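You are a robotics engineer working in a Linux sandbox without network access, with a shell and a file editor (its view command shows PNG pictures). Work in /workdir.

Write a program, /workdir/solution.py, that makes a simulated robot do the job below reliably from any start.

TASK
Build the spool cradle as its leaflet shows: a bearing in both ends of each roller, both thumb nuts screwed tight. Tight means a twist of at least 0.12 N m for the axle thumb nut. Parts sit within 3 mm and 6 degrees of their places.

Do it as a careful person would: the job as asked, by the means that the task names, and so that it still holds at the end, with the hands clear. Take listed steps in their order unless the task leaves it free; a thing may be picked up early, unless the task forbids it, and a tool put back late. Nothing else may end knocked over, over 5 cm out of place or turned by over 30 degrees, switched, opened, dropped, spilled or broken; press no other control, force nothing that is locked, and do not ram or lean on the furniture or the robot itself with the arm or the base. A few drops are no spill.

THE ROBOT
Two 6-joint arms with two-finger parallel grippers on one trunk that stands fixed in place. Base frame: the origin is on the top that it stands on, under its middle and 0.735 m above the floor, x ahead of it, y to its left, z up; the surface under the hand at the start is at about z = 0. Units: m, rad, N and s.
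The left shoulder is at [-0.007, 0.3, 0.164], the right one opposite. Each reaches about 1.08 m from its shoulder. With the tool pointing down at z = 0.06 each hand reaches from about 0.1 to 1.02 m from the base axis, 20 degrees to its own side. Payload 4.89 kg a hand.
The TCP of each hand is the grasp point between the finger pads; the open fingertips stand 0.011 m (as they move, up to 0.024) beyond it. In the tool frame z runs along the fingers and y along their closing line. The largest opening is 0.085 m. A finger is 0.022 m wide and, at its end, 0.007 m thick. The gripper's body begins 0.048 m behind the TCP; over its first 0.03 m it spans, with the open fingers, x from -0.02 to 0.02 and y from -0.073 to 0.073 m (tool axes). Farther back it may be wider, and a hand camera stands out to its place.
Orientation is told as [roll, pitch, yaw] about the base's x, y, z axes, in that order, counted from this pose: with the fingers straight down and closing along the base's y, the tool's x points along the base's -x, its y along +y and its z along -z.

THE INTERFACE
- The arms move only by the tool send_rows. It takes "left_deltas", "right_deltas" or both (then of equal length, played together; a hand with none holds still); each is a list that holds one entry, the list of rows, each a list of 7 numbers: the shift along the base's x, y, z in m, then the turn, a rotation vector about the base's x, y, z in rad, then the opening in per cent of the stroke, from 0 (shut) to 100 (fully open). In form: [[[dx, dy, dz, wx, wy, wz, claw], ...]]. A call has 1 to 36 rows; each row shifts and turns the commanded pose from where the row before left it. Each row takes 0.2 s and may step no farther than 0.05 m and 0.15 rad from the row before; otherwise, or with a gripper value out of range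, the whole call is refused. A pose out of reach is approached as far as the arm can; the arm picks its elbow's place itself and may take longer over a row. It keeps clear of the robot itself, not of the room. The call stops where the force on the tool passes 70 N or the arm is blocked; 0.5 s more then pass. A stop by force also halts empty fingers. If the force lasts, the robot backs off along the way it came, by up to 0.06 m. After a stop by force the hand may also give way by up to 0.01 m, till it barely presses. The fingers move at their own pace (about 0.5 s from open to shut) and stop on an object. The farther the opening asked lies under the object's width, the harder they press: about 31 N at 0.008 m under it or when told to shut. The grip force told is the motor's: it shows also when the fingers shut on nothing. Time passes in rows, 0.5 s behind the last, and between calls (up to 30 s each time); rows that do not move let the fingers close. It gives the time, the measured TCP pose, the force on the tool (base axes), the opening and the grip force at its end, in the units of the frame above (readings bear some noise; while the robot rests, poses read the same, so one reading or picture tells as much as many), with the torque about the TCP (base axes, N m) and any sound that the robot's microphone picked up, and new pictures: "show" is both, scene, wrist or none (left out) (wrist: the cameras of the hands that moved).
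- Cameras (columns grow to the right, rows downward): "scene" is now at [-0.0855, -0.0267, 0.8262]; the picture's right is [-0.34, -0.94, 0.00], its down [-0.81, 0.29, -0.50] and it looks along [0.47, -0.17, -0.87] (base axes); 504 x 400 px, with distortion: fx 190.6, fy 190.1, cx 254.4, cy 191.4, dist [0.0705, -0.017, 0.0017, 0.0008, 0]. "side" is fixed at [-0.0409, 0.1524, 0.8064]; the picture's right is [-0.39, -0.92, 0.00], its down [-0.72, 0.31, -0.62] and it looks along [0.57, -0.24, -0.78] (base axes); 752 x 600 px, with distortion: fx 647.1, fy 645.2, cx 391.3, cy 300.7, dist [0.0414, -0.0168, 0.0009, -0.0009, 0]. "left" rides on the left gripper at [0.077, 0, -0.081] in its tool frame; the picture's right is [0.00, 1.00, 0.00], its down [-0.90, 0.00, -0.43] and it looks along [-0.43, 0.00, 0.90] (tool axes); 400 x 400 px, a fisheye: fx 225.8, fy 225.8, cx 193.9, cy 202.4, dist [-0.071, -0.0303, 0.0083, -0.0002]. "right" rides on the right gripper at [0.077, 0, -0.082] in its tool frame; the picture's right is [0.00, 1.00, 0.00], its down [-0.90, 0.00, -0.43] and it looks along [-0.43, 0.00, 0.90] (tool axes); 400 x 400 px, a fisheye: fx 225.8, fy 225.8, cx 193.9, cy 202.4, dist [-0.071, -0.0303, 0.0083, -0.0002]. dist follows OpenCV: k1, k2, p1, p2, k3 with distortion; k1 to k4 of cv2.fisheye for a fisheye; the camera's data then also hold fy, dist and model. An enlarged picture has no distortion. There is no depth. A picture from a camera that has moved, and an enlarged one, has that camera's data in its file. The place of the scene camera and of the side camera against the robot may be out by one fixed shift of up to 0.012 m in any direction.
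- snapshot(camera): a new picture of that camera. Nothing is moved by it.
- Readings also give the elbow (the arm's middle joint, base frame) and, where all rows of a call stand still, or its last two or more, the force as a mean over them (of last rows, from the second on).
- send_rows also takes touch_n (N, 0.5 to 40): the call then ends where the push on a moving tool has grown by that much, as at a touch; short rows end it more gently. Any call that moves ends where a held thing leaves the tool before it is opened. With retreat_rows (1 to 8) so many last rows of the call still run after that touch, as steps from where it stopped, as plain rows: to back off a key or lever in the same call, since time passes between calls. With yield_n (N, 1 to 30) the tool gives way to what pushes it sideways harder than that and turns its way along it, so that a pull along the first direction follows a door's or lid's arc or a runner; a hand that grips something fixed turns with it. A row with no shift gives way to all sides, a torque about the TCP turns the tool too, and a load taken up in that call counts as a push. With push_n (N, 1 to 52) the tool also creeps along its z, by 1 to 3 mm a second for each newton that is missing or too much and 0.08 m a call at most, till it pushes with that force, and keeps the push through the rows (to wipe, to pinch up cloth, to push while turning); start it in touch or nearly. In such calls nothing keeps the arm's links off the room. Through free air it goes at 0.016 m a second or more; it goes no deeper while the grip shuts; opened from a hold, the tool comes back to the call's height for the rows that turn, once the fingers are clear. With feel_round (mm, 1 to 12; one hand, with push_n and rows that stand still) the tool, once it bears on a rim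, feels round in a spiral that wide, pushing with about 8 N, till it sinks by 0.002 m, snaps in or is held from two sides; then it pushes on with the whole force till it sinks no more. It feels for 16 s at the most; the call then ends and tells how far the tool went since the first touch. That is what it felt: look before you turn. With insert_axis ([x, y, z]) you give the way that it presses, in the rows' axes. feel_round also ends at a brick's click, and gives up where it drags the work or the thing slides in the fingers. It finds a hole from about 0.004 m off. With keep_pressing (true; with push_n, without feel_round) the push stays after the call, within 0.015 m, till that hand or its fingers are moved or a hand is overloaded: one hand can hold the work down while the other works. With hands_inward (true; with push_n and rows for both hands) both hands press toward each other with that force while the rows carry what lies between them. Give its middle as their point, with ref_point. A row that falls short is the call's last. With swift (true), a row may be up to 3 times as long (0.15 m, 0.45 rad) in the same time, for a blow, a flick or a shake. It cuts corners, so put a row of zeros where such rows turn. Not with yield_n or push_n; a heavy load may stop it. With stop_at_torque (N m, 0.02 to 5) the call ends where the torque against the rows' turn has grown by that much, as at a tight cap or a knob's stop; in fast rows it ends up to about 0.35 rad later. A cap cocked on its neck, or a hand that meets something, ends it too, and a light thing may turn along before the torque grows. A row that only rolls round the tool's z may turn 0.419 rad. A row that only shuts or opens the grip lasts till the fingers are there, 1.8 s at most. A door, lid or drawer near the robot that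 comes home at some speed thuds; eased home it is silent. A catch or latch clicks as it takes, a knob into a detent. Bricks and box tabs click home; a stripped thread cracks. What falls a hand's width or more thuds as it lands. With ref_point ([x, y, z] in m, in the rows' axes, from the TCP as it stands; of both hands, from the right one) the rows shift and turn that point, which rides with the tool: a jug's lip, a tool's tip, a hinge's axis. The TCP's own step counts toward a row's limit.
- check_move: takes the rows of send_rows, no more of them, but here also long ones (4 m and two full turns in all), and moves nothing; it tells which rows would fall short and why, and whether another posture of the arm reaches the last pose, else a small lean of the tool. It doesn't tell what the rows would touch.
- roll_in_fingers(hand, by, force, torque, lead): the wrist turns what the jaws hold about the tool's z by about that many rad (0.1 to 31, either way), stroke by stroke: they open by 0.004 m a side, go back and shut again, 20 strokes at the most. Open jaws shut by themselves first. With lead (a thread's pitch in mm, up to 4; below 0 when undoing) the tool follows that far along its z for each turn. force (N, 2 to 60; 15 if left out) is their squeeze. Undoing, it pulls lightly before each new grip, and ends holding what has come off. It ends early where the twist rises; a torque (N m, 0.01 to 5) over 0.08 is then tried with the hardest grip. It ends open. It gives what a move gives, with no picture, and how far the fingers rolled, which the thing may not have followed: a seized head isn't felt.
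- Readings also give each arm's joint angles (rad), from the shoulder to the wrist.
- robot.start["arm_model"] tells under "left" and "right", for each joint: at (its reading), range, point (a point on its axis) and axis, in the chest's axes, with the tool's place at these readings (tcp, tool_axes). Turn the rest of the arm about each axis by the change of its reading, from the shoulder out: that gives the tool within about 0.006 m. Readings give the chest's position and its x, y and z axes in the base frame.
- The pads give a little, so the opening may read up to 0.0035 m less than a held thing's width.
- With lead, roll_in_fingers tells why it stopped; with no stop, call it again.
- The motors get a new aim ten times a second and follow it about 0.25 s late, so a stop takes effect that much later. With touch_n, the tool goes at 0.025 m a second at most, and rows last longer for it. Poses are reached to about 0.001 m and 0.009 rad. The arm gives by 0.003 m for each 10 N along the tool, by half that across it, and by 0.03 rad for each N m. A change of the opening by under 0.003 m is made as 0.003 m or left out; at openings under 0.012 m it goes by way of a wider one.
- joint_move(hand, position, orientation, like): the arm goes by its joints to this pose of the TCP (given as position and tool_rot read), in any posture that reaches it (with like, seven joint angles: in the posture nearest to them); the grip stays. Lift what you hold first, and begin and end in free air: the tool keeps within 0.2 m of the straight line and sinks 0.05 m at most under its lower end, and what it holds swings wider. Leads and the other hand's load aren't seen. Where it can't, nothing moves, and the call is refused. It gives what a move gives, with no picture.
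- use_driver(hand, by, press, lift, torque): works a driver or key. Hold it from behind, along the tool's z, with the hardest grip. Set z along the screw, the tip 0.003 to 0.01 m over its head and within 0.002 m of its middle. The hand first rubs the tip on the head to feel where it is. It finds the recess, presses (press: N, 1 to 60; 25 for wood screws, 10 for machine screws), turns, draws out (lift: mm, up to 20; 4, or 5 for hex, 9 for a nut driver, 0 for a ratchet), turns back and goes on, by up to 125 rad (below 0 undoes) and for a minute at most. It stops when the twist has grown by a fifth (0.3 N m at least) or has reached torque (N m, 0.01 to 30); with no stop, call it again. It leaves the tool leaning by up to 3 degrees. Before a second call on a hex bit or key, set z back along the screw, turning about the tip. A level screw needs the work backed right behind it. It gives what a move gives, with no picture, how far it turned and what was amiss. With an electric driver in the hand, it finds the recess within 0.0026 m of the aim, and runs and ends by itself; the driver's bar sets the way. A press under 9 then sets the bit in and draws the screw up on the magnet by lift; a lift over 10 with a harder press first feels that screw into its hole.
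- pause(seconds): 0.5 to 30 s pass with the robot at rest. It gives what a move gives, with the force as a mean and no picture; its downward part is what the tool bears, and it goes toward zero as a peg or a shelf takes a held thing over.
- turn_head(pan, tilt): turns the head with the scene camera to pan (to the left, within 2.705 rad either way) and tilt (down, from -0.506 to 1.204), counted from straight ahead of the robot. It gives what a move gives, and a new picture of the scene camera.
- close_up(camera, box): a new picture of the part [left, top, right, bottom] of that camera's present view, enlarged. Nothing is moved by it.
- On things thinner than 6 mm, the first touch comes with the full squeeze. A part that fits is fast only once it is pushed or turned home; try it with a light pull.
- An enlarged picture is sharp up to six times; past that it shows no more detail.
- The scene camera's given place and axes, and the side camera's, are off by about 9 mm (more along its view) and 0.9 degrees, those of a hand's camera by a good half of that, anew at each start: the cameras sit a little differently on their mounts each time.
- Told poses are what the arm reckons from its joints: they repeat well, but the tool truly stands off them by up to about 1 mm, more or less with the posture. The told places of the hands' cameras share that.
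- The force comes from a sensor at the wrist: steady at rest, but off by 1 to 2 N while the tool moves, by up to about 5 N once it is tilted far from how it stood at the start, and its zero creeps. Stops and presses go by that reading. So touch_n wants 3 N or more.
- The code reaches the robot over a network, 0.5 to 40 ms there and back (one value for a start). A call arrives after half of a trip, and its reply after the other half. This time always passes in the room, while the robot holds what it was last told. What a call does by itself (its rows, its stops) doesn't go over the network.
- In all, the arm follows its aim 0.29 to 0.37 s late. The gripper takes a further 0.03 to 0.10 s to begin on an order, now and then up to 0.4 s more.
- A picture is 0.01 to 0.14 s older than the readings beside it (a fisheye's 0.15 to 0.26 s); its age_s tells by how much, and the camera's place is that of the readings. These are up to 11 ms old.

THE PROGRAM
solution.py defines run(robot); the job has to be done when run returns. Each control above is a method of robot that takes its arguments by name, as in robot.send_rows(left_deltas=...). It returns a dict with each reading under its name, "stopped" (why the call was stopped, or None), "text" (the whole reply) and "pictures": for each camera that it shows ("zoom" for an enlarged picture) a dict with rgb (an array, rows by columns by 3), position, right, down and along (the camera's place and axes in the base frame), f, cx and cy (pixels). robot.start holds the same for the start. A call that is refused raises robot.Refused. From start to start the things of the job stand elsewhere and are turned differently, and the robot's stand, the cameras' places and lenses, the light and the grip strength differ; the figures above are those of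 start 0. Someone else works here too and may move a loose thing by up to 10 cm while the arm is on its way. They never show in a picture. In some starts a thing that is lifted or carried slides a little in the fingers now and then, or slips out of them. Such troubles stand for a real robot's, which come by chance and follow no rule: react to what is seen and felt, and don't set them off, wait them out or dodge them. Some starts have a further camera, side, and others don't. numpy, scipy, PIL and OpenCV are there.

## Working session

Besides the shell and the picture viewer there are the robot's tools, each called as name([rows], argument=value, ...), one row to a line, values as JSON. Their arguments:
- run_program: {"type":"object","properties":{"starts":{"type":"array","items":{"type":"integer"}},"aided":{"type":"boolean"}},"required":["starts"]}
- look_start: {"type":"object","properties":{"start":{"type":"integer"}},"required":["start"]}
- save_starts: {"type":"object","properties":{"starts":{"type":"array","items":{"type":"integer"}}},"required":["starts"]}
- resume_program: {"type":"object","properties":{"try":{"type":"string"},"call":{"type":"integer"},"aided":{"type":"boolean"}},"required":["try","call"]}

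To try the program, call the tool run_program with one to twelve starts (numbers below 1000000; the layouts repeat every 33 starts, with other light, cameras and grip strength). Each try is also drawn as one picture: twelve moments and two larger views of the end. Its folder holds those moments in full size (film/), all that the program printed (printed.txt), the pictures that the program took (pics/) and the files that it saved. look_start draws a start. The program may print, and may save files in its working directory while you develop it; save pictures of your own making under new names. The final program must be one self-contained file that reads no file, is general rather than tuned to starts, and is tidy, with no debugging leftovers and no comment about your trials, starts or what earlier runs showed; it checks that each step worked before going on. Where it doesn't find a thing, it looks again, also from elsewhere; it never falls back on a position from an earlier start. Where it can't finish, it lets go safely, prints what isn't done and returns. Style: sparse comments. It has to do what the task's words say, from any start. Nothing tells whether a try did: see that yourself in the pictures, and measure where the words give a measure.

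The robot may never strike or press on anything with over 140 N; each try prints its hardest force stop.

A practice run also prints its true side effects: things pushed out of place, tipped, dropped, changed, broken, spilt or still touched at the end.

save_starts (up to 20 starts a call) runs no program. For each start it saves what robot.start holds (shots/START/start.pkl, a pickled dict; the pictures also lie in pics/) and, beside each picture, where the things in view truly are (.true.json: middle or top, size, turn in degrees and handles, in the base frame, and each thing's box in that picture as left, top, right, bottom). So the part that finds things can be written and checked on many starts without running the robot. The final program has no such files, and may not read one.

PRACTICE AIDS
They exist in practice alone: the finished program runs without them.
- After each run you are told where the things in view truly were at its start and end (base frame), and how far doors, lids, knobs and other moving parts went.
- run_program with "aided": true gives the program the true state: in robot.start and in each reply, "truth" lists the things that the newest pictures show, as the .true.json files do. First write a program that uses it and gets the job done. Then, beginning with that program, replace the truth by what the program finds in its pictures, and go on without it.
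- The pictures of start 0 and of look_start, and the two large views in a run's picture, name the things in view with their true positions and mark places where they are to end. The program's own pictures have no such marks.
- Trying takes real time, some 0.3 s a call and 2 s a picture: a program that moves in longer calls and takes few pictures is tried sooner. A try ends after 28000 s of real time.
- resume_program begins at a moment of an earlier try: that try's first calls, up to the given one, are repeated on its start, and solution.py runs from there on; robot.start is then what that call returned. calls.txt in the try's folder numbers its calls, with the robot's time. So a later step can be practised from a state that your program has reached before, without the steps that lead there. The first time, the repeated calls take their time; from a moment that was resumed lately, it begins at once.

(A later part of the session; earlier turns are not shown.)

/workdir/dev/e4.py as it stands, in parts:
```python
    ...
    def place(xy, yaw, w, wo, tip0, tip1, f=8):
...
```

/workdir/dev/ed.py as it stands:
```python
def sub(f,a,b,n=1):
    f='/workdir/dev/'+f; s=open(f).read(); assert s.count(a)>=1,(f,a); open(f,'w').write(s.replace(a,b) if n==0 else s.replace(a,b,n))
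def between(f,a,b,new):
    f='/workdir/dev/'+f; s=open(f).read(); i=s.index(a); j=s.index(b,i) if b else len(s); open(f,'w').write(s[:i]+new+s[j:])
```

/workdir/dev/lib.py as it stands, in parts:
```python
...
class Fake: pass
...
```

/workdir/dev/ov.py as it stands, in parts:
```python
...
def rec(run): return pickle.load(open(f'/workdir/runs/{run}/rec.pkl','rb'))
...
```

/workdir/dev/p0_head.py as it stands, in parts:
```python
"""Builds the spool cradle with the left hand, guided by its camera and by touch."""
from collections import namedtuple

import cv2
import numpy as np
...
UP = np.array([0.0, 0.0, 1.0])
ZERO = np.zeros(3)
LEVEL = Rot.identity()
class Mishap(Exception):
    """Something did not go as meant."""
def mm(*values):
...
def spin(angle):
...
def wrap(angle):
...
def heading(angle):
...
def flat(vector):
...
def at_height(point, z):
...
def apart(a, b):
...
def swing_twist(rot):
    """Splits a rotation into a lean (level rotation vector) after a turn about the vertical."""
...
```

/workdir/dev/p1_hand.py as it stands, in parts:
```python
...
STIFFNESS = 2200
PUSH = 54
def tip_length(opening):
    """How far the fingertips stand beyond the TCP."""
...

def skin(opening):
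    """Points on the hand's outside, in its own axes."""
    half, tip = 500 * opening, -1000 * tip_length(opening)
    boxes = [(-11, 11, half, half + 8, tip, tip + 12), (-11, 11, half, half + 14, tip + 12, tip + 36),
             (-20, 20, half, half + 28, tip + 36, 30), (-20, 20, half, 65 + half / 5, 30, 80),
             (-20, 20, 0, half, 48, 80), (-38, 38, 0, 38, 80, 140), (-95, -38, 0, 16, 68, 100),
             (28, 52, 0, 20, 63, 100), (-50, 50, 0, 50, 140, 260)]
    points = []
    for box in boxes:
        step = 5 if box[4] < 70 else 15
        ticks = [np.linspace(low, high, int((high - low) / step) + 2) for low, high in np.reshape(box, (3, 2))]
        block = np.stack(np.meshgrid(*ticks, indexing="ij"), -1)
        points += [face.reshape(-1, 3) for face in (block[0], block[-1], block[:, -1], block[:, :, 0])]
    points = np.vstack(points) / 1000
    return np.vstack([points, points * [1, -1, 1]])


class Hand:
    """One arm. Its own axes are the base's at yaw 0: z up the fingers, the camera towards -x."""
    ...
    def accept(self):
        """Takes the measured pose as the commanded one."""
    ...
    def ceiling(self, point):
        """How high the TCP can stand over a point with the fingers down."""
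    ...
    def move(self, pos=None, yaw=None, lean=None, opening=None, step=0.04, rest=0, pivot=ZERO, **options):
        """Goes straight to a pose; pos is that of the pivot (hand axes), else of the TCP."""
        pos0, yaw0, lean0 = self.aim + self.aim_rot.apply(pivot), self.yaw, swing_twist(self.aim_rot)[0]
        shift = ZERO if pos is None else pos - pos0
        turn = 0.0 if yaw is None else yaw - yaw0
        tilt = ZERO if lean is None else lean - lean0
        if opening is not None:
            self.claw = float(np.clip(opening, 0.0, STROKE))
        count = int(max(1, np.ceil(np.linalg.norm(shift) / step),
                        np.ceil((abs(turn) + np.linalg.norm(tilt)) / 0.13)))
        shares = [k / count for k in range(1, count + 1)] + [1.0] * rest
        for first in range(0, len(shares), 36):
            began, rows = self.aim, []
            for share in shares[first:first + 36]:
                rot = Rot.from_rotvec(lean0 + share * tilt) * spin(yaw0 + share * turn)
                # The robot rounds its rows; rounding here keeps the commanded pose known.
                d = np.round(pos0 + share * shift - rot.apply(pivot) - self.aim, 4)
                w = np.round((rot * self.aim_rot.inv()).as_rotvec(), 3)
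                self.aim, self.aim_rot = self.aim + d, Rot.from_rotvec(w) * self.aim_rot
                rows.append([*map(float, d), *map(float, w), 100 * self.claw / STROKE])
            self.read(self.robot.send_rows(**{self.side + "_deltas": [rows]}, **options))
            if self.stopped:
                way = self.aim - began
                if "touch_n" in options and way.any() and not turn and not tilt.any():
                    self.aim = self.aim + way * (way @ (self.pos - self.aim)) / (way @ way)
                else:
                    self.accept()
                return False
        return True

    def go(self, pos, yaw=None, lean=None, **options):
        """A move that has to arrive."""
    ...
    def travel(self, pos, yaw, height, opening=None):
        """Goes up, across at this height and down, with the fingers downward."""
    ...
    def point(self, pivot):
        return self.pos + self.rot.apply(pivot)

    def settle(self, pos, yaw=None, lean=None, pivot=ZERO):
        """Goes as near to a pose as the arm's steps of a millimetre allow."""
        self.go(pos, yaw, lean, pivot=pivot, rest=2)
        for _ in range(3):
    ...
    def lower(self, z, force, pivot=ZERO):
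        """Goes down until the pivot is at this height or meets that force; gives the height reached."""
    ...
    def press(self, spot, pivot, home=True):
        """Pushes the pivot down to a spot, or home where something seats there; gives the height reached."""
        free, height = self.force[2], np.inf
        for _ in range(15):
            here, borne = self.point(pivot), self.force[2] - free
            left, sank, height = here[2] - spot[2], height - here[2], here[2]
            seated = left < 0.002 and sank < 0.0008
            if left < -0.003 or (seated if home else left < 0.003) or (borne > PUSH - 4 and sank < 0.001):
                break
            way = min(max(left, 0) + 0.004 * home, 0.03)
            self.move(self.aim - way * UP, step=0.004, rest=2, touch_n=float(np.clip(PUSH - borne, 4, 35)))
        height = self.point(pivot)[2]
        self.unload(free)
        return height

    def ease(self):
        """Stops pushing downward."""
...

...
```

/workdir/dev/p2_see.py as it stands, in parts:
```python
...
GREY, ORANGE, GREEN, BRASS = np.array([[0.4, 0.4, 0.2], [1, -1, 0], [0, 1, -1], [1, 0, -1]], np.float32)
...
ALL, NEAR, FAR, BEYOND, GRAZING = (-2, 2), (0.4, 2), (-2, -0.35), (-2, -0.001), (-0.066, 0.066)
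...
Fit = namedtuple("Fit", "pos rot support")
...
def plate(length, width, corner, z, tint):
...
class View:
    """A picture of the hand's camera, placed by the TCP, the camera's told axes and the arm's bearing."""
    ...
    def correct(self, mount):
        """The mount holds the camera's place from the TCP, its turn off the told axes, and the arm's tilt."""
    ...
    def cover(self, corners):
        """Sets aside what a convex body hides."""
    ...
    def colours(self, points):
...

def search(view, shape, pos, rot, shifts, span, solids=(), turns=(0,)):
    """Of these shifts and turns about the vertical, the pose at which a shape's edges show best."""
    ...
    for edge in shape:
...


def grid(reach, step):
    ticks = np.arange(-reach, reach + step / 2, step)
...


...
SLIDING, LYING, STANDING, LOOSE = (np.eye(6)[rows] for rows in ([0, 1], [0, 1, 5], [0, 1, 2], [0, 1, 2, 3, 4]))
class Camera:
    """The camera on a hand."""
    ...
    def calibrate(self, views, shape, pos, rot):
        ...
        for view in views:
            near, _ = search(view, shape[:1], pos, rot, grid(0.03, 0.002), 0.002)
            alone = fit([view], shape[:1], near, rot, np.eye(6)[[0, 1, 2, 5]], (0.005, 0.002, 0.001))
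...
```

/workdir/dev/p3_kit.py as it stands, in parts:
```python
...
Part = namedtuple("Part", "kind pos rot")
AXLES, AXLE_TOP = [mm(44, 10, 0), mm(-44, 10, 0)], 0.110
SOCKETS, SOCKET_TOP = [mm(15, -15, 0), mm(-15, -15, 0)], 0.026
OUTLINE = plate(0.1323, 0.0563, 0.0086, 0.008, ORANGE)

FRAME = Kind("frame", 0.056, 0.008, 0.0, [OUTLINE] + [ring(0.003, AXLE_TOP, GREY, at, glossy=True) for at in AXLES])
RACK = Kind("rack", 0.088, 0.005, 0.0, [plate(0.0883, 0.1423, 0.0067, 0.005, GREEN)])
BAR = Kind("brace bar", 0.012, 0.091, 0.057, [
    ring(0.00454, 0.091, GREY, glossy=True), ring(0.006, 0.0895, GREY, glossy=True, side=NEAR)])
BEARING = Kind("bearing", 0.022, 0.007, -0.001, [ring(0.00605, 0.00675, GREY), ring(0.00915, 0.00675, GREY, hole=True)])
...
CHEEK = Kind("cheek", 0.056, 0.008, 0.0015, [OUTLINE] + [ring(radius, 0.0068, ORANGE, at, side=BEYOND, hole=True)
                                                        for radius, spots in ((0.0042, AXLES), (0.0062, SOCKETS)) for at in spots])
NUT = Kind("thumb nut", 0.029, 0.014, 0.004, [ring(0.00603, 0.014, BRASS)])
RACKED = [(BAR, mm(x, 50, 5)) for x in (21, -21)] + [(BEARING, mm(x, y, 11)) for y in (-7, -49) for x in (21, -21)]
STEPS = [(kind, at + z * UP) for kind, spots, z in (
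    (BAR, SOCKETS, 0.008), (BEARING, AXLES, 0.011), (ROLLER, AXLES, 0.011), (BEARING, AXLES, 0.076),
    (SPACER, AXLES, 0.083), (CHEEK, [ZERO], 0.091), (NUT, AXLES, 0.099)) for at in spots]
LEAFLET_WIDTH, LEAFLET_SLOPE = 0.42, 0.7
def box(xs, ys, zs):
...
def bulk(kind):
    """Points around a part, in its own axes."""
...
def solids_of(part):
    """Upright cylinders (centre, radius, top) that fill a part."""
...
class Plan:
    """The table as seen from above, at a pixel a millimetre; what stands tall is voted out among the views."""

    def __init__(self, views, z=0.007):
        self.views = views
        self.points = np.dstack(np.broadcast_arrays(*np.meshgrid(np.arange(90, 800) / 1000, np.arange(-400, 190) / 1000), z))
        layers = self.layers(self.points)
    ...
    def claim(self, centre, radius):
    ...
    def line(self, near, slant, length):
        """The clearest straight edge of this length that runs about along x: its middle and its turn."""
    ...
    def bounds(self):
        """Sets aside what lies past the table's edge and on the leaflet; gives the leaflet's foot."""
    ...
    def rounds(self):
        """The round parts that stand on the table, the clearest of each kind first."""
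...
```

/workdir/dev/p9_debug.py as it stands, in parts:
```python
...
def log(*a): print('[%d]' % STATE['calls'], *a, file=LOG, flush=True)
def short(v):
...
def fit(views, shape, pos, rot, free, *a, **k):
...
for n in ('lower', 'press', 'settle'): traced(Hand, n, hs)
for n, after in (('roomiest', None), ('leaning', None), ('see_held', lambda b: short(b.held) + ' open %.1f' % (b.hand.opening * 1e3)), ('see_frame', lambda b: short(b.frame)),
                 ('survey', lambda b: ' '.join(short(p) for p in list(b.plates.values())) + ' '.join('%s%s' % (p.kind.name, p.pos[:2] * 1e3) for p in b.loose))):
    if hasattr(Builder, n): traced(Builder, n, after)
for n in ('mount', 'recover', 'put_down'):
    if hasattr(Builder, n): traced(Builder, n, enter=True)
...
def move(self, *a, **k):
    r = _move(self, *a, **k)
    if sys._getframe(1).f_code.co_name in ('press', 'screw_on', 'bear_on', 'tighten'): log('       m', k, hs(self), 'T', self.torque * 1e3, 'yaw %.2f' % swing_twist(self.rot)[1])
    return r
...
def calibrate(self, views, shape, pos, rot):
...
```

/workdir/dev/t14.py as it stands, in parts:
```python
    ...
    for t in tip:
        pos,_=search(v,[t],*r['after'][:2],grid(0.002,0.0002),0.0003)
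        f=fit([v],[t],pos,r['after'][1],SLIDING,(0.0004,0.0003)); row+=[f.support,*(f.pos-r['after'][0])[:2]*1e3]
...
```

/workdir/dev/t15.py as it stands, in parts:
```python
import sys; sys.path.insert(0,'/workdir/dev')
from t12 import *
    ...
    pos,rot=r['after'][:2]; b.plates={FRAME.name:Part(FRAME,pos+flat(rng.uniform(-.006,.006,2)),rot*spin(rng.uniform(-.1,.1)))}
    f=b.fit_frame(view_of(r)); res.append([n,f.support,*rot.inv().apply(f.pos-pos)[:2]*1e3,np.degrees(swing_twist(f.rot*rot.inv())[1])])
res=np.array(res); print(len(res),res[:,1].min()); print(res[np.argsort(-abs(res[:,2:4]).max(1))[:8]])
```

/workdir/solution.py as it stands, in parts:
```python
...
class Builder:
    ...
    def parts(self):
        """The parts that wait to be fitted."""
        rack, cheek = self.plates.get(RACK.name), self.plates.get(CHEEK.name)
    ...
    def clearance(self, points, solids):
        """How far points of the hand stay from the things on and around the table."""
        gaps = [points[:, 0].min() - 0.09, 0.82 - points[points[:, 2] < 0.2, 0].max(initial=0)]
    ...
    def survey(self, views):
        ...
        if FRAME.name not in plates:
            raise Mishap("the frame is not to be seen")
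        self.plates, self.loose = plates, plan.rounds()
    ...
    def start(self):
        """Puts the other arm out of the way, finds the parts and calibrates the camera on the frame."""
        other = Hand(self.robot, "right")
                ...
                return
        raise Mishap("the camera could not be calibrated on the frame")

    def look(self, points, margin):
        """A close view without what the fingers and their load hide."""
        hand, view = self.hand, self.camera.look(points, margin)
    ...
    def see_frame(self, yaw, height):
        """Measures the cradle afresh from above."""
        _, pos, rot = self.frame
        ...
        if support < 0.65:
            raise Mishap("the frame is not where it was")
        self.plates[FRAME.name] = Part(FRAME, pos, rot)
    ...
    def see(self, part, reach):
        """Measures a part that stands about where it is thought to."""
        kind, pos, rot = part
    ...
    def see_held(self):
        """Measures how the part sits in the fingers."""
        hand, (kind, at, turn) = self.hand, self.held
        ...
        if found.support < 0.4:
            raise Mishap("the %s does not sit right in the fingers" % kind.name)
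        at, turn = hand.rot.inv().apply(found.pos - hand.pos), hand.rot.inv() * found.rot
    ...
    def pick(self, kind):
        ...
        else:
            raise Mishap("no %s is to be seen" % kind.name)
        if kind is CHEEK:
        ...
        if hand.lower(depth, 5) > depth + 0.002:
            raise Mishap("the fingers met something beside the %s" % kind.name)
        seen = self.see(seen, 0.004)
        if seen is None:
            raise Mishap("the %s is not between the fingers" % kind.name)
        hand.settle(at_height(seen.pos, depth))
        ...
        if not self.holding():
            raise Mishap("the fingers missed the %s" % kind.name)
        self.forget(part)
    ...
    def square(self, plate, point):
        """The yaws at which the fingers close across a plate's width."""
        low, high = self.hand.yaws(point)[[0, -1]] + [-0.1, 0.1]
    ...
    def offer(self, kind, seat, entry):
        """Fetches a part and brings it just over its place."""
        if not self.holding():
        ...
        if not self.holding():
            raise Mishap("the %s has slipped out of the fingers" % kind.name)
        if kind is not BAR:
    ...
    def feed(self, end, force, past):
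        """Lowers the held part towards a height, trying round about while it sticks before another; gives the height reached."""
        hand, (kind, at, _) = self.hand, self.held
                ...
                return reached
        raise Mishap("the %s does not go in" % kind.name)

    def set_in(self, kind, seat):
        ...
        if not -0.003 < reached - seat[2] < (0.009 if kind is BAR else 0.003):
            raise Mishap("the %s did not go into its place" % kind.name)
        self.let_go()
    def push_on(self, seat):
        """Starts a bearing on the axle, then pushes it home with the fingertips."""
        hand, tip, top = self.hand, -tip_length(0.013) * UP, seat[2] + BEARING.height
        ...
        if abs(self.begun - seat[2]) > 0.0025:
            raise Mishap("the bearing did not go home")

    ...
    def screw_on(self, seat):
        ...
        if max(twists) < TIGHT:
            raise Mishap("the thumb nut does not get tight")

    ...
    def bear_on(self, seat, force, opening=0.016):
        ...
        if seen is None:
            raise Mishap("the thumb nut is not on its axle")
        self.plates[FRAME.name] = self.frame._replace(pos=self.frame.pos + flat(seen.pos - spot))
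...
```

View /tmp/t.png

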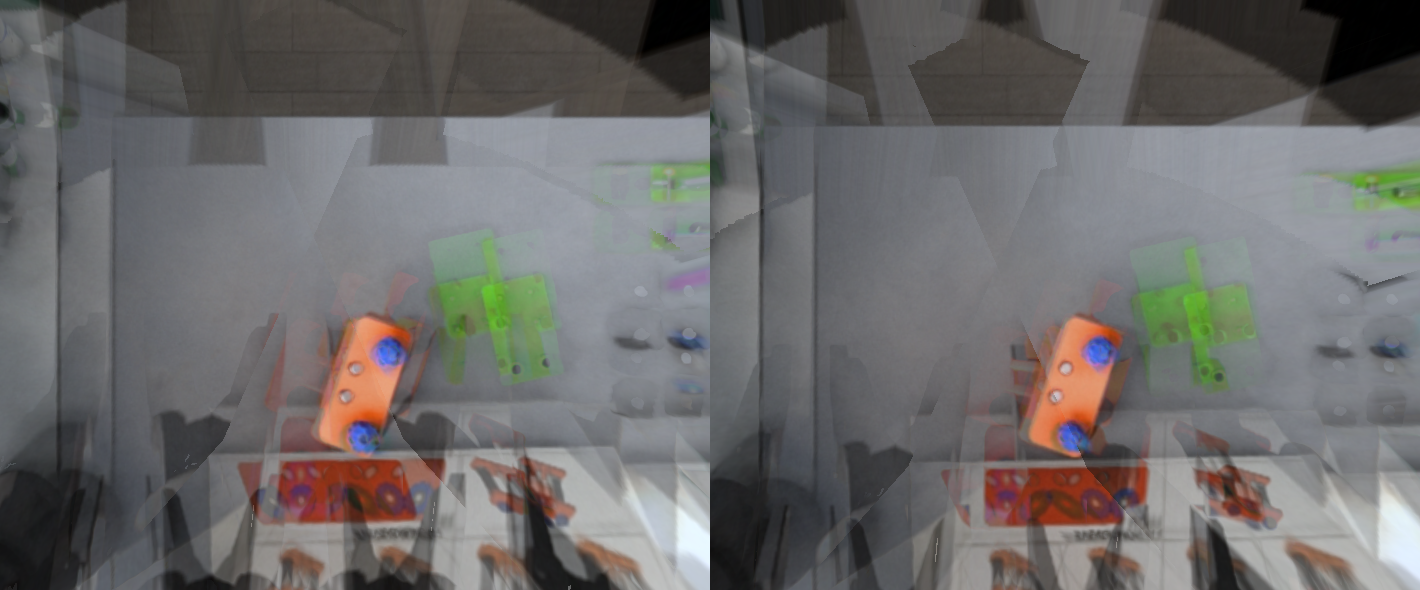

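```bash
cd /workdir; cp dev/p4_job.py dev/old_p4_fingertip.txt; python3 - <<'E'
import sys; sys.path.insert(0,'/workdir/dev')
from ed import *
f='p1_hand.py'
between(f,"                way = self.aim - began\n","                return False",'''                way = self.aim - began
                if way.any():
                    self.aim = self.aim + way * (way @ (self.pos - self.aim)) / (way @ way)
                if "touch_n" not in options or np.linalg.norm(self.pos - self.aim) > 0.0015:
                    self.accept()
''')
between(f,"        free, height = self.force[2], np.inf\n","        height = self.point(pivot)[2]\n        self.unload",'''        free, height, stalls = self.force[2], np.inf, 0
        for _ in range(15):
            here, borne = self.point(pivot), self.force[2] - free
            left, sank, height = here[2] - spot[2], height - here[2], here[2]
            seated = left < 0.002 and sank < 0.0008
            stalls = stalls + 1 if sank < 0.002 else 0
            if left < -0.003 or (seated if home else left < 0.003) or stalls > 4 or (stalls and borne > PUSH - 4):
                break
            way = min(max(left, 0) + 0.004 * home, 0.03)
            self.move(at_height(spot, self.aimed(pivot)[2] - way), step=0.004, rest=2, pivot=pivot,
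                      touch_n=float(np.clip(PUSH - borne, 4, 35)))
''')
sub(f,"""        return self.pos + self.rot.apply(pivot)
""","""        return self.pos + self.rot.apply(pivot)

    def aimed(self, pivot):
        return self.aim + self.aim_rot.apply(pivot)
""")
sub(f,"self.aim + self.aim_rot.apply(pivot), self.yaw","self.aimed(pivot), self.yaw")
sub(f,"def skin(opening):",'''def tips(opening, pitch=0.0):
    """The lowest point between the fingertips, with the hand pitched about their closing line."""
    return np.array([0.01 * np.sign(pitch), 0, -tip_length(opening)])


def leaning(yaw, pitch):
    """The lean of a hand that is pitched about its closing line; above zero, the camera rises."""
    return pitch * heading(yaw + np.pi / 2)


def skin(opening):''')
sub(f,"    def ease(self):",'''    def bear(self, force):
        """Pushes down on what is held, aiming inward since the arm bends outward under a push."""
        way = UP + 0.15 * flat(self.pos - self.shoulder) / apart(self.pos, self.shoulder)
        self.move(self.aim - force / STIFFNESS * way, step=0.004, rest=2)

    def ease(self):''')

f='p2_see.py'
between(f,"def search(","def grid(",'''def search(views, shape, pos, rot, shifts, span, solids=(), turns=(0,)):
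    """Of these shifts and turns about the vertical, the pose at which a shape's edges show best."""
    score = np.zeros((len(turns), len(shifts)))
    for view, edge in product(views, shape):
        shown = view.shown(edge, pos, rot, solids)
        for row, turn in zip(score, turns if shown.any() else ()):
            turned = spin(turn) * rot
            points = pos + turned.apply(edge.points[shown]) + shifts[:, None]
            out = span * turned.apply(edge.normals[shown])
            inner, outer = view.colours(points - out), view.colours(points + out)
            step = (inner - outer) @ edge.tint / ((inner + outer) @ GREY + 20)
            row += np.tanh(6 * (abs(step) if edge.glossy else step)).sum(1)
    turn, shift = np.unravel_index(score.argmax(), score.shape)
    return pos + shifts[shift], spin(turns[turn]) * rot


''')
sub(f,"search(view, shape[:1]","search([view], shape[:1]")
sub('p0_head.py',"from collections import namedtuple\n","from collections import namedtuple\nfrom itertools import product\n")
sub('p3_kit.py',"""    def __init__(self, views, z=0.007):
        self.views = views
        self.points = np.dstack(np.broadcast_arrays(*np.meshgrid(np.arange(90, 800) / 1000, np.arange(-400, 190) / 1000), z))""",
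"""    def __init__(self, views):
        self.views = views
        self.points = np.dstack(np.broadcast_arrays(*np.meshgrid(np.arange(90, 800), np.arange(-400, 190)), 7)) / 1000""")
sub('p3_kit.py',"""OUTLINE = plate(0.1323, 0.0563, 0.0086, 0.008, ORANGE)
""","""OUTLINE = plate(0.1323, 0.0563, 0.0086, 0.008, ORANGE)
CAPPED = OUTLINE._replace(points=OUTLINE.points + mm(0, 0, 91))
""")
E
cat > dev/p4_job.py <<'E'
# ---------------------------------------------------------------- the job

CLEAR = 0.128
SURVEY = [mm(x, y, 250) for x, y in ((580, -50), (400, -50), (220, -50), (220, -210), (400, -210), (580, -210))]
SIDEWAYS = -np.pi / 2
LEAD, TURN, TIGHT = 0.00125, 4.6, 0.18
TRIES = 6

# The spot is where the fingertips go.
Stance = namedtuple("Stance", "spot yaw pitch")


class Builder:
    def __init__(self, robot):
        self.robot = robot
        self.hand = Hand(robot, "left")
        self.camera = Camera(self.hand)
        self.plates, self.loose, self.leaflet = {}, [], None
        self.racked = list(RACKED)
        self.built = []
        self.held = None
        self.begun = None

    # ------------------------------------------------ knowing where things are

    @property
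    def frame(self):
        return self.plates[FRAME.name]

    @property
    def capped(self):
        return any(kind is CHEEK for kind, _ in self.built)

    def on_frame(self, at):
        return self.frame.pos + self.frame.rot.apply(at)

    def cradle(self, frame=None):
        frame = frame or self.frame
        mounted = [Part(kind, frame.pos + frame.rot.apply(at), frame.rot) for kind, at in self.built]
        return [solid for part in [frame] + mounted for solid in solids_of(part)]

    def parts(self):
        """The parts that wait to be fitted."""
        rack, cheek = self.plates.get(RACK.name), self.plates.get(CHEEK.name)
        racked = [Part(kind, rack.pos + rack.rot.apply(at), LEVEL) for kind, at in self.racked] if rack else []
        return self.loose + racked + [cheek] * bool(cheek)

    def obstacles(self, but=None):
        parts = [part for part in self.parts() if but is None or apart(part.pos, but) > 0.006]
        parts += [self.plates[RACK.name]] if RACK.name in self.plates else []
        return self.cradle() + [solid for part in parts for solid in solids_of(part)]

    def clearance(self, points, solids):
        """How far points of the hand stay from the things on and around the table."""
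        gaps = [points[:, 0].min() - 0.09, 0.82 - points[points[:, 2] < 0.2, 0].max(initial=0)]
        for centre, radius, top in solids:
            gaps.append(np.maximum(np.hypot(*(points - centre).T[:2]) - radius, points[:, 2] - top).min())
        if self.leaflet:
            x, y, z = self.leaflet[1].inv().apply(points - flat(self.leaflet[0])).T
            gaps.append(np.maximum(0.8 * (y + LEAFLET_SLOPE * z), abs(x) - LEAFLET_WIDTH / 2).min() - 0.005)
        return min(gaps)

    def roomiest(self, stances, opening, solids):
        """Of the stances within reach, the one in which the hand has the most room; and that room."""
        points, best, chosen = skin(opening), -np.inf, (None, -np.inf)
        for spot, yaw, pitch in stances:
            rot, pivot = Rot.from_rotvec(leaning(yaw, pitch)) * spin(yaw), tips(opening, pitch)
            wrist = spot + rot.apply(0.242 * UP - pivot)
            if pitch and self.hand.ceiling(wrist) < wrist[2] - 0.1:
                continue
            room = self.clearance(spot + rot.apply(points - pivot), [solid for solid in solids if apart(solid[0], spot) < 0.2])
            # The hand had best lean with the camera up and away from the leaflet.
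            merit = min(room, 0.015) + (np.sign(pitch) * (0.004 + 0.003 * np.sin(yaw)) if pitch else -0.001 * abs(yaw - SIDEWAYS))
            if merit > best:
                best, chosen = merit, (Stance(spot, yaw, pitch), room)
        return chosen

    def scan(self, shift=ZERO):
        views = []
        for pos in SURVEY:
            self.hand.travel(pos + shift, SIDEWAYS, pos[2])
            views.append(self.camera.wide())
        return views

    def survey(self, views):
        for view in views:
            view.correct(self.camera.mount)
        plan = Plan(views)
        self.leaflet = plan.bounds() or self.leaflet
        if self.capped:
            sparse = CAPPED._replace(points=CAPPED.points[::5], normals=CAPPED.normals[::5], side=ALL)
            pose = search(views, [sparse], *self.frame[1:], grid(0.12, 0.005), 0.004, turns=np.arange(-0.8, 0.81, 0.1))
            found = [Part(FRAME, *pose)]
            for centre, radius, _ in solids_of(found[0]):
                plan.claim(centre, radius + 0.002)
        else:
            found = plan.plates(1 if self.held and self.held.kind is CHEEK else 2)
        plates = {}
        for kind, pos, rot in found + plan.rack():
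            known = self.plates.get(kind.name)
            if known and kind is not CHEEK and (rot * known.rot.inv()).magnitude() > np.pi / 2:
                rot = rot * spin(np.pi)
            plates[kind.name] = Part(kind, pos, rot)
        if FRAME.name not in plates:
            raise Mishap("the frame is not to be seen")
        self.plates, self.loose = plates, plan.rounds()
        return views

    def start(self):
        """Puts the other arm out of the way, finds the parts and calibrates the camera on the frame."""
        other = Hand(self.robot, "right")
        other.go(at_height(other.pos, 0.42))
        other.go(mm(480, -140, 860), lean=np.array([0, -1.3, 0]))
        surveyed = self.survey(self.scan())
        for _ in range(3):
            views = []
            for yaw, z, out in ((-3, 0.15, 0.04), (-1, 0.15, 0.04), (1, 0.15, 0.04), (1, 0.26, 0.03), (-1, 0.26, 0.03),
                                (-3, 0.26, 0.03), (-3, 0.2, 0.09), (-3, 0.2, -0.02)):
                self.hand.travel(self.frame.pos + z * UP + out * heading(yaw), yaw, 0.15)
                views.append(self.camera.look(self.on_frame(bulk(FRAME)), 0.022))
            pos, rot, support = self.camera.calibrate(views, FRAME.shape, *self.frame[1:])
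            self.plates = {}
            surveyed = self.survey(surveyed if support > 0.5 else self.scan())
            if support > 0.5 and apart(pos, self.frame.pos) < 0.01 and (rot * self.frame.rot.inv()).magnitude() < 0.2:
                self.plates[FRAME.name] = Part(FRAME, pos, rot)
                return
        raise Mishap("the camera could not be calibrated on the frame")

    def look(self, points, margin):
        """A close view without what the fingers and their load hide."""
        hand, view = self.hand, self.camera.look(points, margin)
        half, tip = hand.opening / 2, tip_length(hand.opening)
        for side in (1, -1):
            view.cover(hand.point(box((-0.012, 0.012), (side * half, side * (half + 0.008)), (-tip - 0.001, 0.015))))
            view.cover(hand.point(box((-0.021, 0.021), (side * (half + 0.002), side * 0.075), (0.025, 0.05))))
        view.cover(hand.point(box((-0.021, 0.021), (-0.075, 0.075), (0.048, 0.06))))
        if self.held:
            view.cover(hand.point(self.held.pos + self.held.rot.apply(1.1 * bulk(self.held.kind))))
        return view

    def see_frame(self, yaw, height):
        """Measures the cradle afresh from above."""
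        stand = 0.055 * heading(yaw)
        if self.held and self.held.kind is CHEEK:
            stand += 0.07 * max(heading(yaw + np.pi / 2), heading(yaw - np.pi / 2), key=lambda way: way[1])
        self.hand.travel(self.frame.pos + stand + height * UP, yaw, height)
        pos, rot, support = self.fit_frame([self.look(self.on_frame(bulk(FRAME)), 0.022)])
        if support < 0.65:
            raise Mishap("the frame is not where it was")
        self.plates[FRAME.name] = Part(FRAME, pos, rot)

    def fit_frame(self, views):
        outline = [CAPPED if self.capped else OUTLINE]
        pos, rot = search(views, outline, *self.frame[1:], grid(0.02, 0.002), 0.002, self.cradle(), np.arange(-0.4, 0.41, 0.04))
        if self.capped:
            # Until a nut clamps it, the cheek rocks on the spacers.
            _, y, z = hinge = mm(0, 10, 95)
            ways = np.vstack([LYING, [0, z, -y, 1, 0, 0]])
            pos, rot, support = fit(views, outline, pos, rot, ways, (0.004, 0.003, 0.0015, 0.0007, 0.0005))
            level = spin(swing_twist(rot)[1])
            return Fit(flat(pos + rot.apply(hinge) - level.apply(hinge)), level, support)
        solids = self.cradle(Part(FRAME, pos, rot))
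        pos, rot, _ = fit(views, outline, pos, rot, LYING, (0.003, 0.002, 0.001), solids)
        pos, rot, _ = fit(views, FRAME.shape, pos, rot, LYING, (0.001, 0.0007, 0.0005), solids)
        return Fit(pos, rot, fit(views, outline, pos, rot, LYING, (0.0005,), solids).support)

    def see(self, part, reach):
        """Measures a part that stands about where it is thought to."""
        kind, pos, rot = part
        views = [self.look(pos + rot.apply(bulk(kind)), reach + 0.003)]
        if kind is CHEEK:
            pos, rot = search(views, kind.shape, pos, rot, grid(reach, 0.0012), 0.0012)
            found = fit(views, kind.shape, pos, rot, LYING, (0.004, 0.002, 0.0007, 0.0005))
        else:
            pos, rot = search(views, kind.shape, pos, rot, grid(reach, 0.0005), 0.0004)
            found = fit(views, kind.shape, pos, rot, SLIDING, (0.0006, 0.0004, 0.0003))
        return Part(kind, found.pos, found.rot) if found.support > 0.5 else None

    def see_held(self):
        """Measures how the part sits in the fingers."""
        hand, (kind, at, turn) = self.hand, self.held
        pos, rot = hand.point(at), hand.rot * turn
        views = [self.camera.look(pos + rot.apply(bulk(kind)), 0.01)]
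        # Seen from one side, a shift along the fingers looks much like one across them; the first is the likelier.
        pos, _ = search(views, kind.shape, pos, rot, hand.rot.apply(np.arange(-0.014, 0.006, 0.0002)[:, None] * UP), 0.0004)
        ways = turn.inv().apply([[0, 1, 0], [0, 0, 1], [-kind.height, 0, 0]])
        found = fit(views, kind.shape, pos, rot, np.c_[ways, [ZERO, ZERO, ways[0]]], (0.0008, 0.0004, 0.0003))
        loose = fit(views, kind.shape, *found[:2], np.eye(6) if kind is CHEEK else LOOSE, (0.002, 0.001, 0.0005, 0.0003))
        if kind is CHEEK or loose.support > found.support + 0.15:
            found = loose
        if found.support < 0.4:
            raise Mishap("the %s does not sit right in the fingers" % kind.name)
        at, turn = hand.rot.inv().apply(found.pos - hand.pos), hand.rot.inv() * found.rot
        lean, yaw = swing_twist(turn)
        top = at + turn.apply(kind.height * UP)
        turn = Rot.from_rotvec([0, lean[1] * (abs(lean[1]) > 0.02), 0]) * spin(yaw)
        self.held = Part(kind, top * [1, kind is CHEEK, 1] - turn.apply(kind.height * UP), turn)

    # ------------------------------------------------ handling

    def holding(self):
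        if self.held and abs(self.hand.opening - self.held.kind.width) > 0.0045:
            self.held = None
        return self.held is not None

    def square(self, plate, point):
        """The yaws at which the fingers close across a plate's width."""
        low, high = self.hand.yaws(point)[[0, -1]] + [-0.1, 0.1]
        return [yaw for yaw in swing_twist(plate.rot)[1] + np.pi * np.arange(-2, 3) if low < yaw < high]

    def stance_for(self, part):
        """How to take a part, and whether it can be fitted from that hold."""
        kind, pos, rot = part
        spot, solids = at_height(pos, max(pos[2] + kind.hold, 0.0015)), self.obstacles(but=pos)
        yaws = fitting = self.hand.yaws(pos)
        shifts = [0]
        if kind is CHEEK:
            yaws, shifts = self.square(part, pos), [0, 0.025, -0.025, 0.048, -0.048]
            turn = swing_twist(self.frame.rot * rot.inv())[1]
            fitting = [yaw for yaw in yaws if any(abs(wrap(yaw + turn - end)) < 1 for end in self.square(self.frame, self.frame.pos))]
        plain, room = self.roomiest([(spot, yaw, 0) for yaw in fitting], kind.width + 0.012, solids)
        if room < 0.002:
            stances = [(spot + rot.apply([shift, 0, 0]), yaw, pitch) for pitch in (0, 0.35, 0.6, -0.35) for shift in shifts for yaw in yaws]
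            awkward, more = self.roomiest(stances, kind.width + 0.012, solids)
            if more > room + 0.002:
                return awkward, False
        return plain, True

    def pick(self, kind):
        """Takes a part; tells whether it can be fitted from that hold."""
        hand = self.hand
        for part in [part for part in self.parts() if part.kind is kind]:
            (spot, yaw, pitch), plain = self.stance_for(part)
            hover = CLEAR + tip_length(kind.width)
            hand.travel(at_height(part.pos, hover), yaw, hover, opening=kind.width + 0.012)
            seen = self.see(part, 0.006)
            if seen:
                break
        else:
            raise Mishap("no %s is to be seen" % kind.name)
        pivot, grip = tips(kind.width, pitch), part.rot.inv().apply(spot - part.pos)
        yaw += swing_twist(seen.rot * part.rot.inv())[1]
        hand.go(at_height(seen.pos + seen.rot.apply(grip), hand.aimed(pivot)[2]), yaw, leaning(yaw, pitch), pivot=pivot, rest=1)
        if hand.lower(spot[2], 5, pivot) > spot[2] + 0.002:
            raise Mishap("the fingers met something beside the %s" % kind.name)
        seen = self.see(seen, 0.004)
        if seen is None:
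            raise Mishap("the %s is not between the fingers" % kind.name)
        hand.settle(seen.pos + seen.rot.apply(grip), pivot=pivot)
        hand.move(opening=max(kind.width - 0.012, 0), rest=2)
        turn = Rot.from_rotvec([0, -pitch, 0]) * spin(swing_twist(seen.rot)[1] - yaw)
        self.held = Part(kind, hand.rot.inv().apply(seen.pos - hand.pos) * [1, 0, 1], turn)
        if not self.holding():
            raise Mishap("the fingers missed the %s" % kind.name)
        self.forget(part)
        return plain

    def forget(self, part):
        if part.kind is CHEEK:
            del self.plates[CHEEK.name]
        elif part.pos[2] > 0.002:
            rack = self.plates[RACK.name]
            self.racked = [(kind, at) for kind, at in self.racked if apart(rack.pos + rack.rot.apply(at), part.pos) > 0.01]
        else:
            self.loose = [other for other in self.loose if other is not part]

    def put_down(self):
        """Stands the held part upright where the table is freest."""
        hand, (kind, at, turn) = self.hand, self.held
        solids = self.obstacles()
        spot = max((mm(x, y, 0) for x in range(220, 561, 20) for y in range(-160, 41, 20)), key=lambda spot: min(
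            0.09, *(apart(spot, centre) - radius - 0.4 * top for centre, radius, top in solids)) - 0.03 * apart(spot, hand.pos))
        pitch = -swing_twist(turn)[0][1]
        pitch *= abs(pitch) > 0.2
        grip = Rot.from_rotvec([0, pitch, 0]).apply(tips(kind.width, pitch) - at)
        stances = [(spot + spin(yaw).apply(grip), yaw, pitch) for yaw in ([SIDEWAYS] if kind is CHEEK else hand.yaws(spot))]
        yaw = self.roomiest(stances, kind.width + 0.008, solids)[0].yaw
        self.rise()
        hand.go(at_height(hand.aimed(at), CLEAR + 0.01), lean=leaning(hand.yaw, pitch), pivot=at)
        hand.go(at_height(spot, CLEAR + 0.01), yaw, leaning(yaw, pitch), pivot=at, rest=2)
        if hand.lower(-0.005, 4, at) > 0.012:
            raise Mishap("the %s met something on its way down" % kind.name)
        self.let_go()
        if kind is CHEEK:
            self.plates[CHEEK.name] = Part(CHEEK, spot, spin(swing_twist(hand.rot * turn)[1]))
        else:
            self.loose.insert(0, Part(kind, spot, LEVEL))
        self.rise()

    def let_go(self):
        self.hand.ease()
        self.hand.move(opening=self.held.kind.width + 0.008, rest=2)
        self.held = None

    def rise(self, clear=CLEAR):
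        """Lifts the fingers and their load to this height."""
        hand = self.hand
        low = np.vstack([tips(hand.opening), *([self.held.pos + self.held.rot.apply(bulk(self.held.kind))] if self.held else [])])
        height = clear - hand.aim_rot.apply(low)[:, 2].min()
        hand.go(at_height(hand.aim, max(hand.aim[2], min(height, hand.ceiling(hand.aim)))), step=0.02)

    # ------------------------------------------------ fitting

    def offer(self, kind, seat, entry):
        """Fetches a part and brings it just over its place."""
        if not self.holding() and not self.pick(kind):
            self.put_down()
            if not self.pick(kind):
                raise Mishap("there is no room to take the %s" % kind.name)
        hand, (kind, at, turn) = self.hand, self.held
        spot = self.on_frame(seat)
        if kind is CHEEK:
            yaw = min(self.square(self.frame, spot), key=lambda yaw: (spin(yaw) * turn * self.frame.rot.inv()).magnitude())
        else:
            end = (entry - 0.008 if kind in (BEARING, NUT) else spot[2]) + kind.hold
            solids = [solid for solid in self.obstacles() if apart(solid[0], spot) > 0.003]
            yaw = self.roomiest([(at_height(spot, end), yaw, 0) for yaw in hand.yaws(spot)], kind.width + 0.008, solids)[0].yaw
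        height = CLEAR + max(-at[2], tip_length(kind.width))
        self.see_frame(yaw, height)
        hand.travel(at_height(self.on_frame(seat), height), yaw, height)
        if kind is BAR:
            hand.go(at_height(hand.aim, entry + 0.018 - at[2]), step=0.005, rest=2, touch_n=5)
        if not self.holding():
            raise Mishap("the %s has slipped out of the fingers" % kind.name)
        if kind is not BAR:
            self.see_held()
        lean, twist = swing_twist(self.held.rot)
        if kind is CHEEK:
            yaw += wrap(swing_twist(self.frame.rot)[1] - twist - yaw)
        over = entry + (0.012 if kind is BAR else 0.005)
        hand.settle(at_height(self.on_frame(seat), over), yaw, -spin(yaw).apply(lean), self.held.pos)

    def feed(self, end, force, past):
        """Lowers the held part towards a height, trying round about while it sticks before another; gives the height reached."""
        hand, (kind, at, _) = self.hand, self.held
        over = hand.point(at)
        for offset in [None, *0.0016 * heading(np.array([0, 3, 1, 4, 2, 5]) * np.pi / 3)]:
            if offset is not None:
                hand.go(at_height(hand.aimed(at), over[2]), pivot=at)
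                hand.go(over + offset, pivot=at, rest=2)
            reached = hand.lower(end, force, at)
            if not self.holding():
                raise Mishap("the %s has slipped out of the fingers" % kind.name)
            if reached < past:
                return reached
        raise Mishap("the %s does not go in" % kind.name)

    def set_in(self, kind, seat):
        entry = SOCKET_TOP if kind is BAR else AXLE_TOP
        self.offer(kind, seat, entry)
        reached = self.feed(seat[2] - 0.004, 8, entry - 0.007)
        if not -0.003 < reached - seat[2] < (0.009 if kind is BAR else 0.003):
            raise Mishap("the %s did not go into its place" % kind.name)
        self.let_go()

    def push_on(self, seat):
        """Starts a bearing on the axle, then pushes it home with the fingertips."""
        hand, gap, top = self.hand, 0.013, seat[2] + BEARING.height
        if self.begun is None:
            self.offer(BEARING, seat, AXLE_TOP)
            self.begun = self.feed(AXLE_TOP - 0.012, 13, AXLE_TOP - 0.001)
            self.let_go()
            self.rise(AXLE_TOP + 0.012)
        else:
            self.see_frame(hand.yaw, CLEAR + 0.025)
        spot = self.on_frame(seat)
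        if self.begun > 0.08 or top > 0.08:
            hand.go(at_height(spot, AXLE_TOP + 0.012), opening=gap, pivot=tips(gap), rest=2)
            hand.settle(at_height(spot, AXLE_TOP + 0.01), pivot=tips(gap))
            self.begun = hand.press(at_height(spot, max(top, 0.078)), tips(gap), home=top > 0.08) - BEARING.height
        if top < 0.08:
            # The axle is longer than the fingers: they reach down it leaning, with their corners.
            self.rise()
            solids = [solid for solid in self.obstacles() if apart(solid[0], spot) > 0.003 and solid[2] > 0.012]
            stances = [(at_height(spot, top), yaw, pitch) for yaw in hand.yaws(spot) for pitch in (0.6, -0.6)]
            _, yaw, pitch = self.roomiest(stances, gap, solids)[0]
            hand.go(None, yaw, opening=gap)
            hand.settle(at_height(spot, CLEAR), yaw, leaning(yaw, pitch), tips(gap, pitch))
            self.begun = hand.press(at_height(spot, top), tips(gap, pitch)) - BEARING.height
        if abs(self.begun - seat[2]) > 0.0025:
            self.begun = self.begun if self.begun > seat[2] else None
            raise Mishap("the bearing did not go home")

    def screw_on(self, seat):
        """Screws a nut down stroke by stroke; the push that goes with each holds the light cradle fast."""
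        hand, wide = self.hand, NUT.width + 0.012
        if self.begun is None:
            self.offer(NUT, seat, AXLE_TOP)
            self.begun = self.feed(AXLE_TOP - 0.007, 5, AXLE_TOP - 0.0012)
            spot = hand.point(self.held.pos)
        else:
            self.see_frame(hand.yaw, CLEAR + 0.025)
            spot = self.on_frame(seat)
            hand.go(at_height(spot, CLEAR), opening=wide, pivot=tips(NUT.width), rest=2)
        low, high = hand.yaws(spot)[[0, -1]]
        for _ in range(16):
            if not self.held:
                hand.go(at_height(spot, max(hand.aimed(tips(NUT.width))[2], seat[2] + 0.006)), high, ZERO, pivot=tips(NUT.width))
                hand.settle(at_height(spot, seat[2] + 0.006), pivot=tips(NUT.width))
                hand.move(opening=NUT.width - 0.012, rest=2)
                self.held = Part(NUT, tips(NUT.width) - 0.006 * UP, LEVEL)
                if not self.holding():
                    self.begun = None
                    raise Mishap("the thumb nut is not on its axle")
            free, began = (hand.force[2], hand.torque[2]), hand.yaw
            hand.bear(4 if self.begun > AXLE_TOP - 0.005 else 14)
            stopped = not hand.move(yaw=max(began - TURN, low), stop_at_torque=0.08)
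            self.begun -= (began - hand.yaw) * LEAD / (2 * np.pi)
            tight = stopped and self.begun < seat[2] + 0.003 and self.tighten(*free) > TIGHT
            hand.ease()
            hand.move(opening=wide, rest=2)
            self.held = None
            if tight:
                break
        else:
            raise Mishap("the thumb nut does not get tight")
        self.rise(seat[2] + NUT.height + 0.012)
        hand.go(None, opening=0.016, rest=2)
        if abs(hand.lower(seat[2] + NUT.height - 0.003, 4, tips(0.016)) - seat[2] - NUT.height) > 0.0025:
            raise Mishap("the thumb nut does not sit on the cheek")

    def tighten(self, force, torque):
        """Twists a seated nut in small steps, given the wrist's readings when free; gives the twist that it bore."""
        hand, twists = self.hand, [0, 0, 0]
        hand.bear(30 - hand.force[2] + force)
        while np.mean(twists[-3:]) < TIGHT + 0.05 and len(twists) < 17 and hand.move(yaw=hand.yaw - 0.05, rest=2):
            twists.append(hand.torque[2] - torque)
        return np.convolve(twists, np.ones(3) / 3).max()

    def mount(self, kind, seat):
        if kind is BEARING:
            self.push_on(seat)
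        elif kind is NUT:
            self.screw_on(seat)
        else:
            self.set_in(kind, seat)
        self.built.append((kind, seat))
        self.begun = None
        self.rise()

    def withdraw(self):
        """Comes away from whatever went wrong."""
        self.hand.accept()
        if self.holding() and self.begun is not None:
            self.let_go()
        self.rise()

    def recover(self, failures):
        self.withdraw()
        if self.holding() and failures > 1:
            self.put_down()
        self.survey(self.scan(0.04 * (failures > 1) * heading(2.0 * failures)))

    def build(self):
        self.start()
        failures = 0
        while len(self.built) < len(STEPS):
            try:
                if failures:
                    self.recover(failures)
                self.mount(*STEPS[len(self.built)])
                failures = 0
            except (Mishap, self.robot.Refused):
                failures += 1
                if failures == TRIES:
                    raise

    def finish(self):
        self.withdraw()
        if self.holding():
            self.put_down()
        self.rise(0.22)


def run(robot):
    builder = Builder(robot)
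    for stage in (builder.build, builder.finish):
        try:
            stage()
        except (Mishap, robot.Refused) as why:
            print("Stopped:", why)
    left = [kind.name for kind, _ in STEPS[len(builder.built):]]
    print("Not fitted: " + ", ".join(left) if left else "The spool cradle is built.")
E
python3 - <<'E'
import sys; sys.path.insert(0,'/workdir/dev')
from ed import *
f='p9_debug.py'
sub(f,"('roomiest', None), ('leaning', None),","")
sub(f,"for n in ('mount', 'recover', 'put_down'):","""_room = Builder.roomiest
def roomiest(self, *a):
    r = _room(self, *a); log('   roomiest', short(r[0]) if r[0] else None, 'room %.1f' % (r[1] * 1e3)); return r
Builder.roomiest = roomiest
for n in ('mount', 'recover', 'put_down'):""")
sub(f,"'bear_on', 'tighten')","'bear', 'tighten')")
E
sed -i 's/search(v,/search([v],/' dev/t1[2-4].py; sed -i 's/b.fit_frame(view_of(r))/b.fit_frame([view_of(r)])/' dev/t15.py
cat > /tmp/a.py <<'E'
import sys,time; sys.path.insert(0,'/workdir/dev')
from ov import *
for run in ('028_start6','026_start3'):
  for r in [r for r in rec(run) if r['who']=='survey' and r['built']>10]:
    T=[t for t in r['truth'].values() if 'frame' in t['name']][0]
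    b=Builder.__new__(Builder); b.built=STEPS[:r['built']]; b.camera=Fake(); b.camera.mount=r['views'][0][4]; b.leaflet=None; b.held=None
    b.plates={FRAME.name:Part(FRAME,flat(T['centre'])+mm(-20,-60,0),spin(np.radians(T['yaw']+25)))}
    t=time.time(); b.survey([View(*v) for v in r['views']]); print(T['centre'],T['yaw'],b.frame.pos*1e3,np.degrees(swing_twist(b.frame.rot)[1]),time.time()-t,[(p.kind.name,p.pos[:2]*1e3) for p in b.loose])
E
python3 /tmp/a.py; sh dev/mk.sh 028_start6 $(ls runs/028_start6 | grep -o 'state_[0-9]*' | cut -d_ -f2 | sort -n | tail -3 | head -1); grep '>> mount thumb' runs/028_start6/log.txt; grep '^RESUME' solution.py
```

```text
[0.456, -0.199, 0.055] -109.0 [ 456. -199.    0.] -112.64788975654118 3.296379804611206 [('bearing', array([ 466., -259.]))]
[0.456, -0.199, 0.055] -109.0 [ 456. -199.    0.] -106.91831180523295 3.070970058441162 [('bearing', array([127.,  66.])), ('bearing', array([ 496., -303.])), ('bearing', array([ 434., -274.]))]
[0.492, -0.161, 0.055] -38.0 [ 487. -161.    0.] -35.91831180523293 3.0305609703063965 [('thumb nut', array([158.,   7.])), ('roller', array([ 477., -114.])), ('bearing', array([128.,  62.]))]
[0.492, -0.161, 0.055] -38.0 [ 492. -161.    0.] -35.91831180523293 3.109467029571533 [('thumb nut', array([158.,   7.])), ('bearing', array([ 498., -295.])), ('bearing', array([ 546., -161.]))]
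1255 solution.py
[301] >> mount thumb nut [44. 10. 99.]
[410] >> mount thumb nut [-44.  10.  99.]
[538] >> mount thumb nut [-44.  10.  99.]
RESUME = ('028_start6', 301)
```

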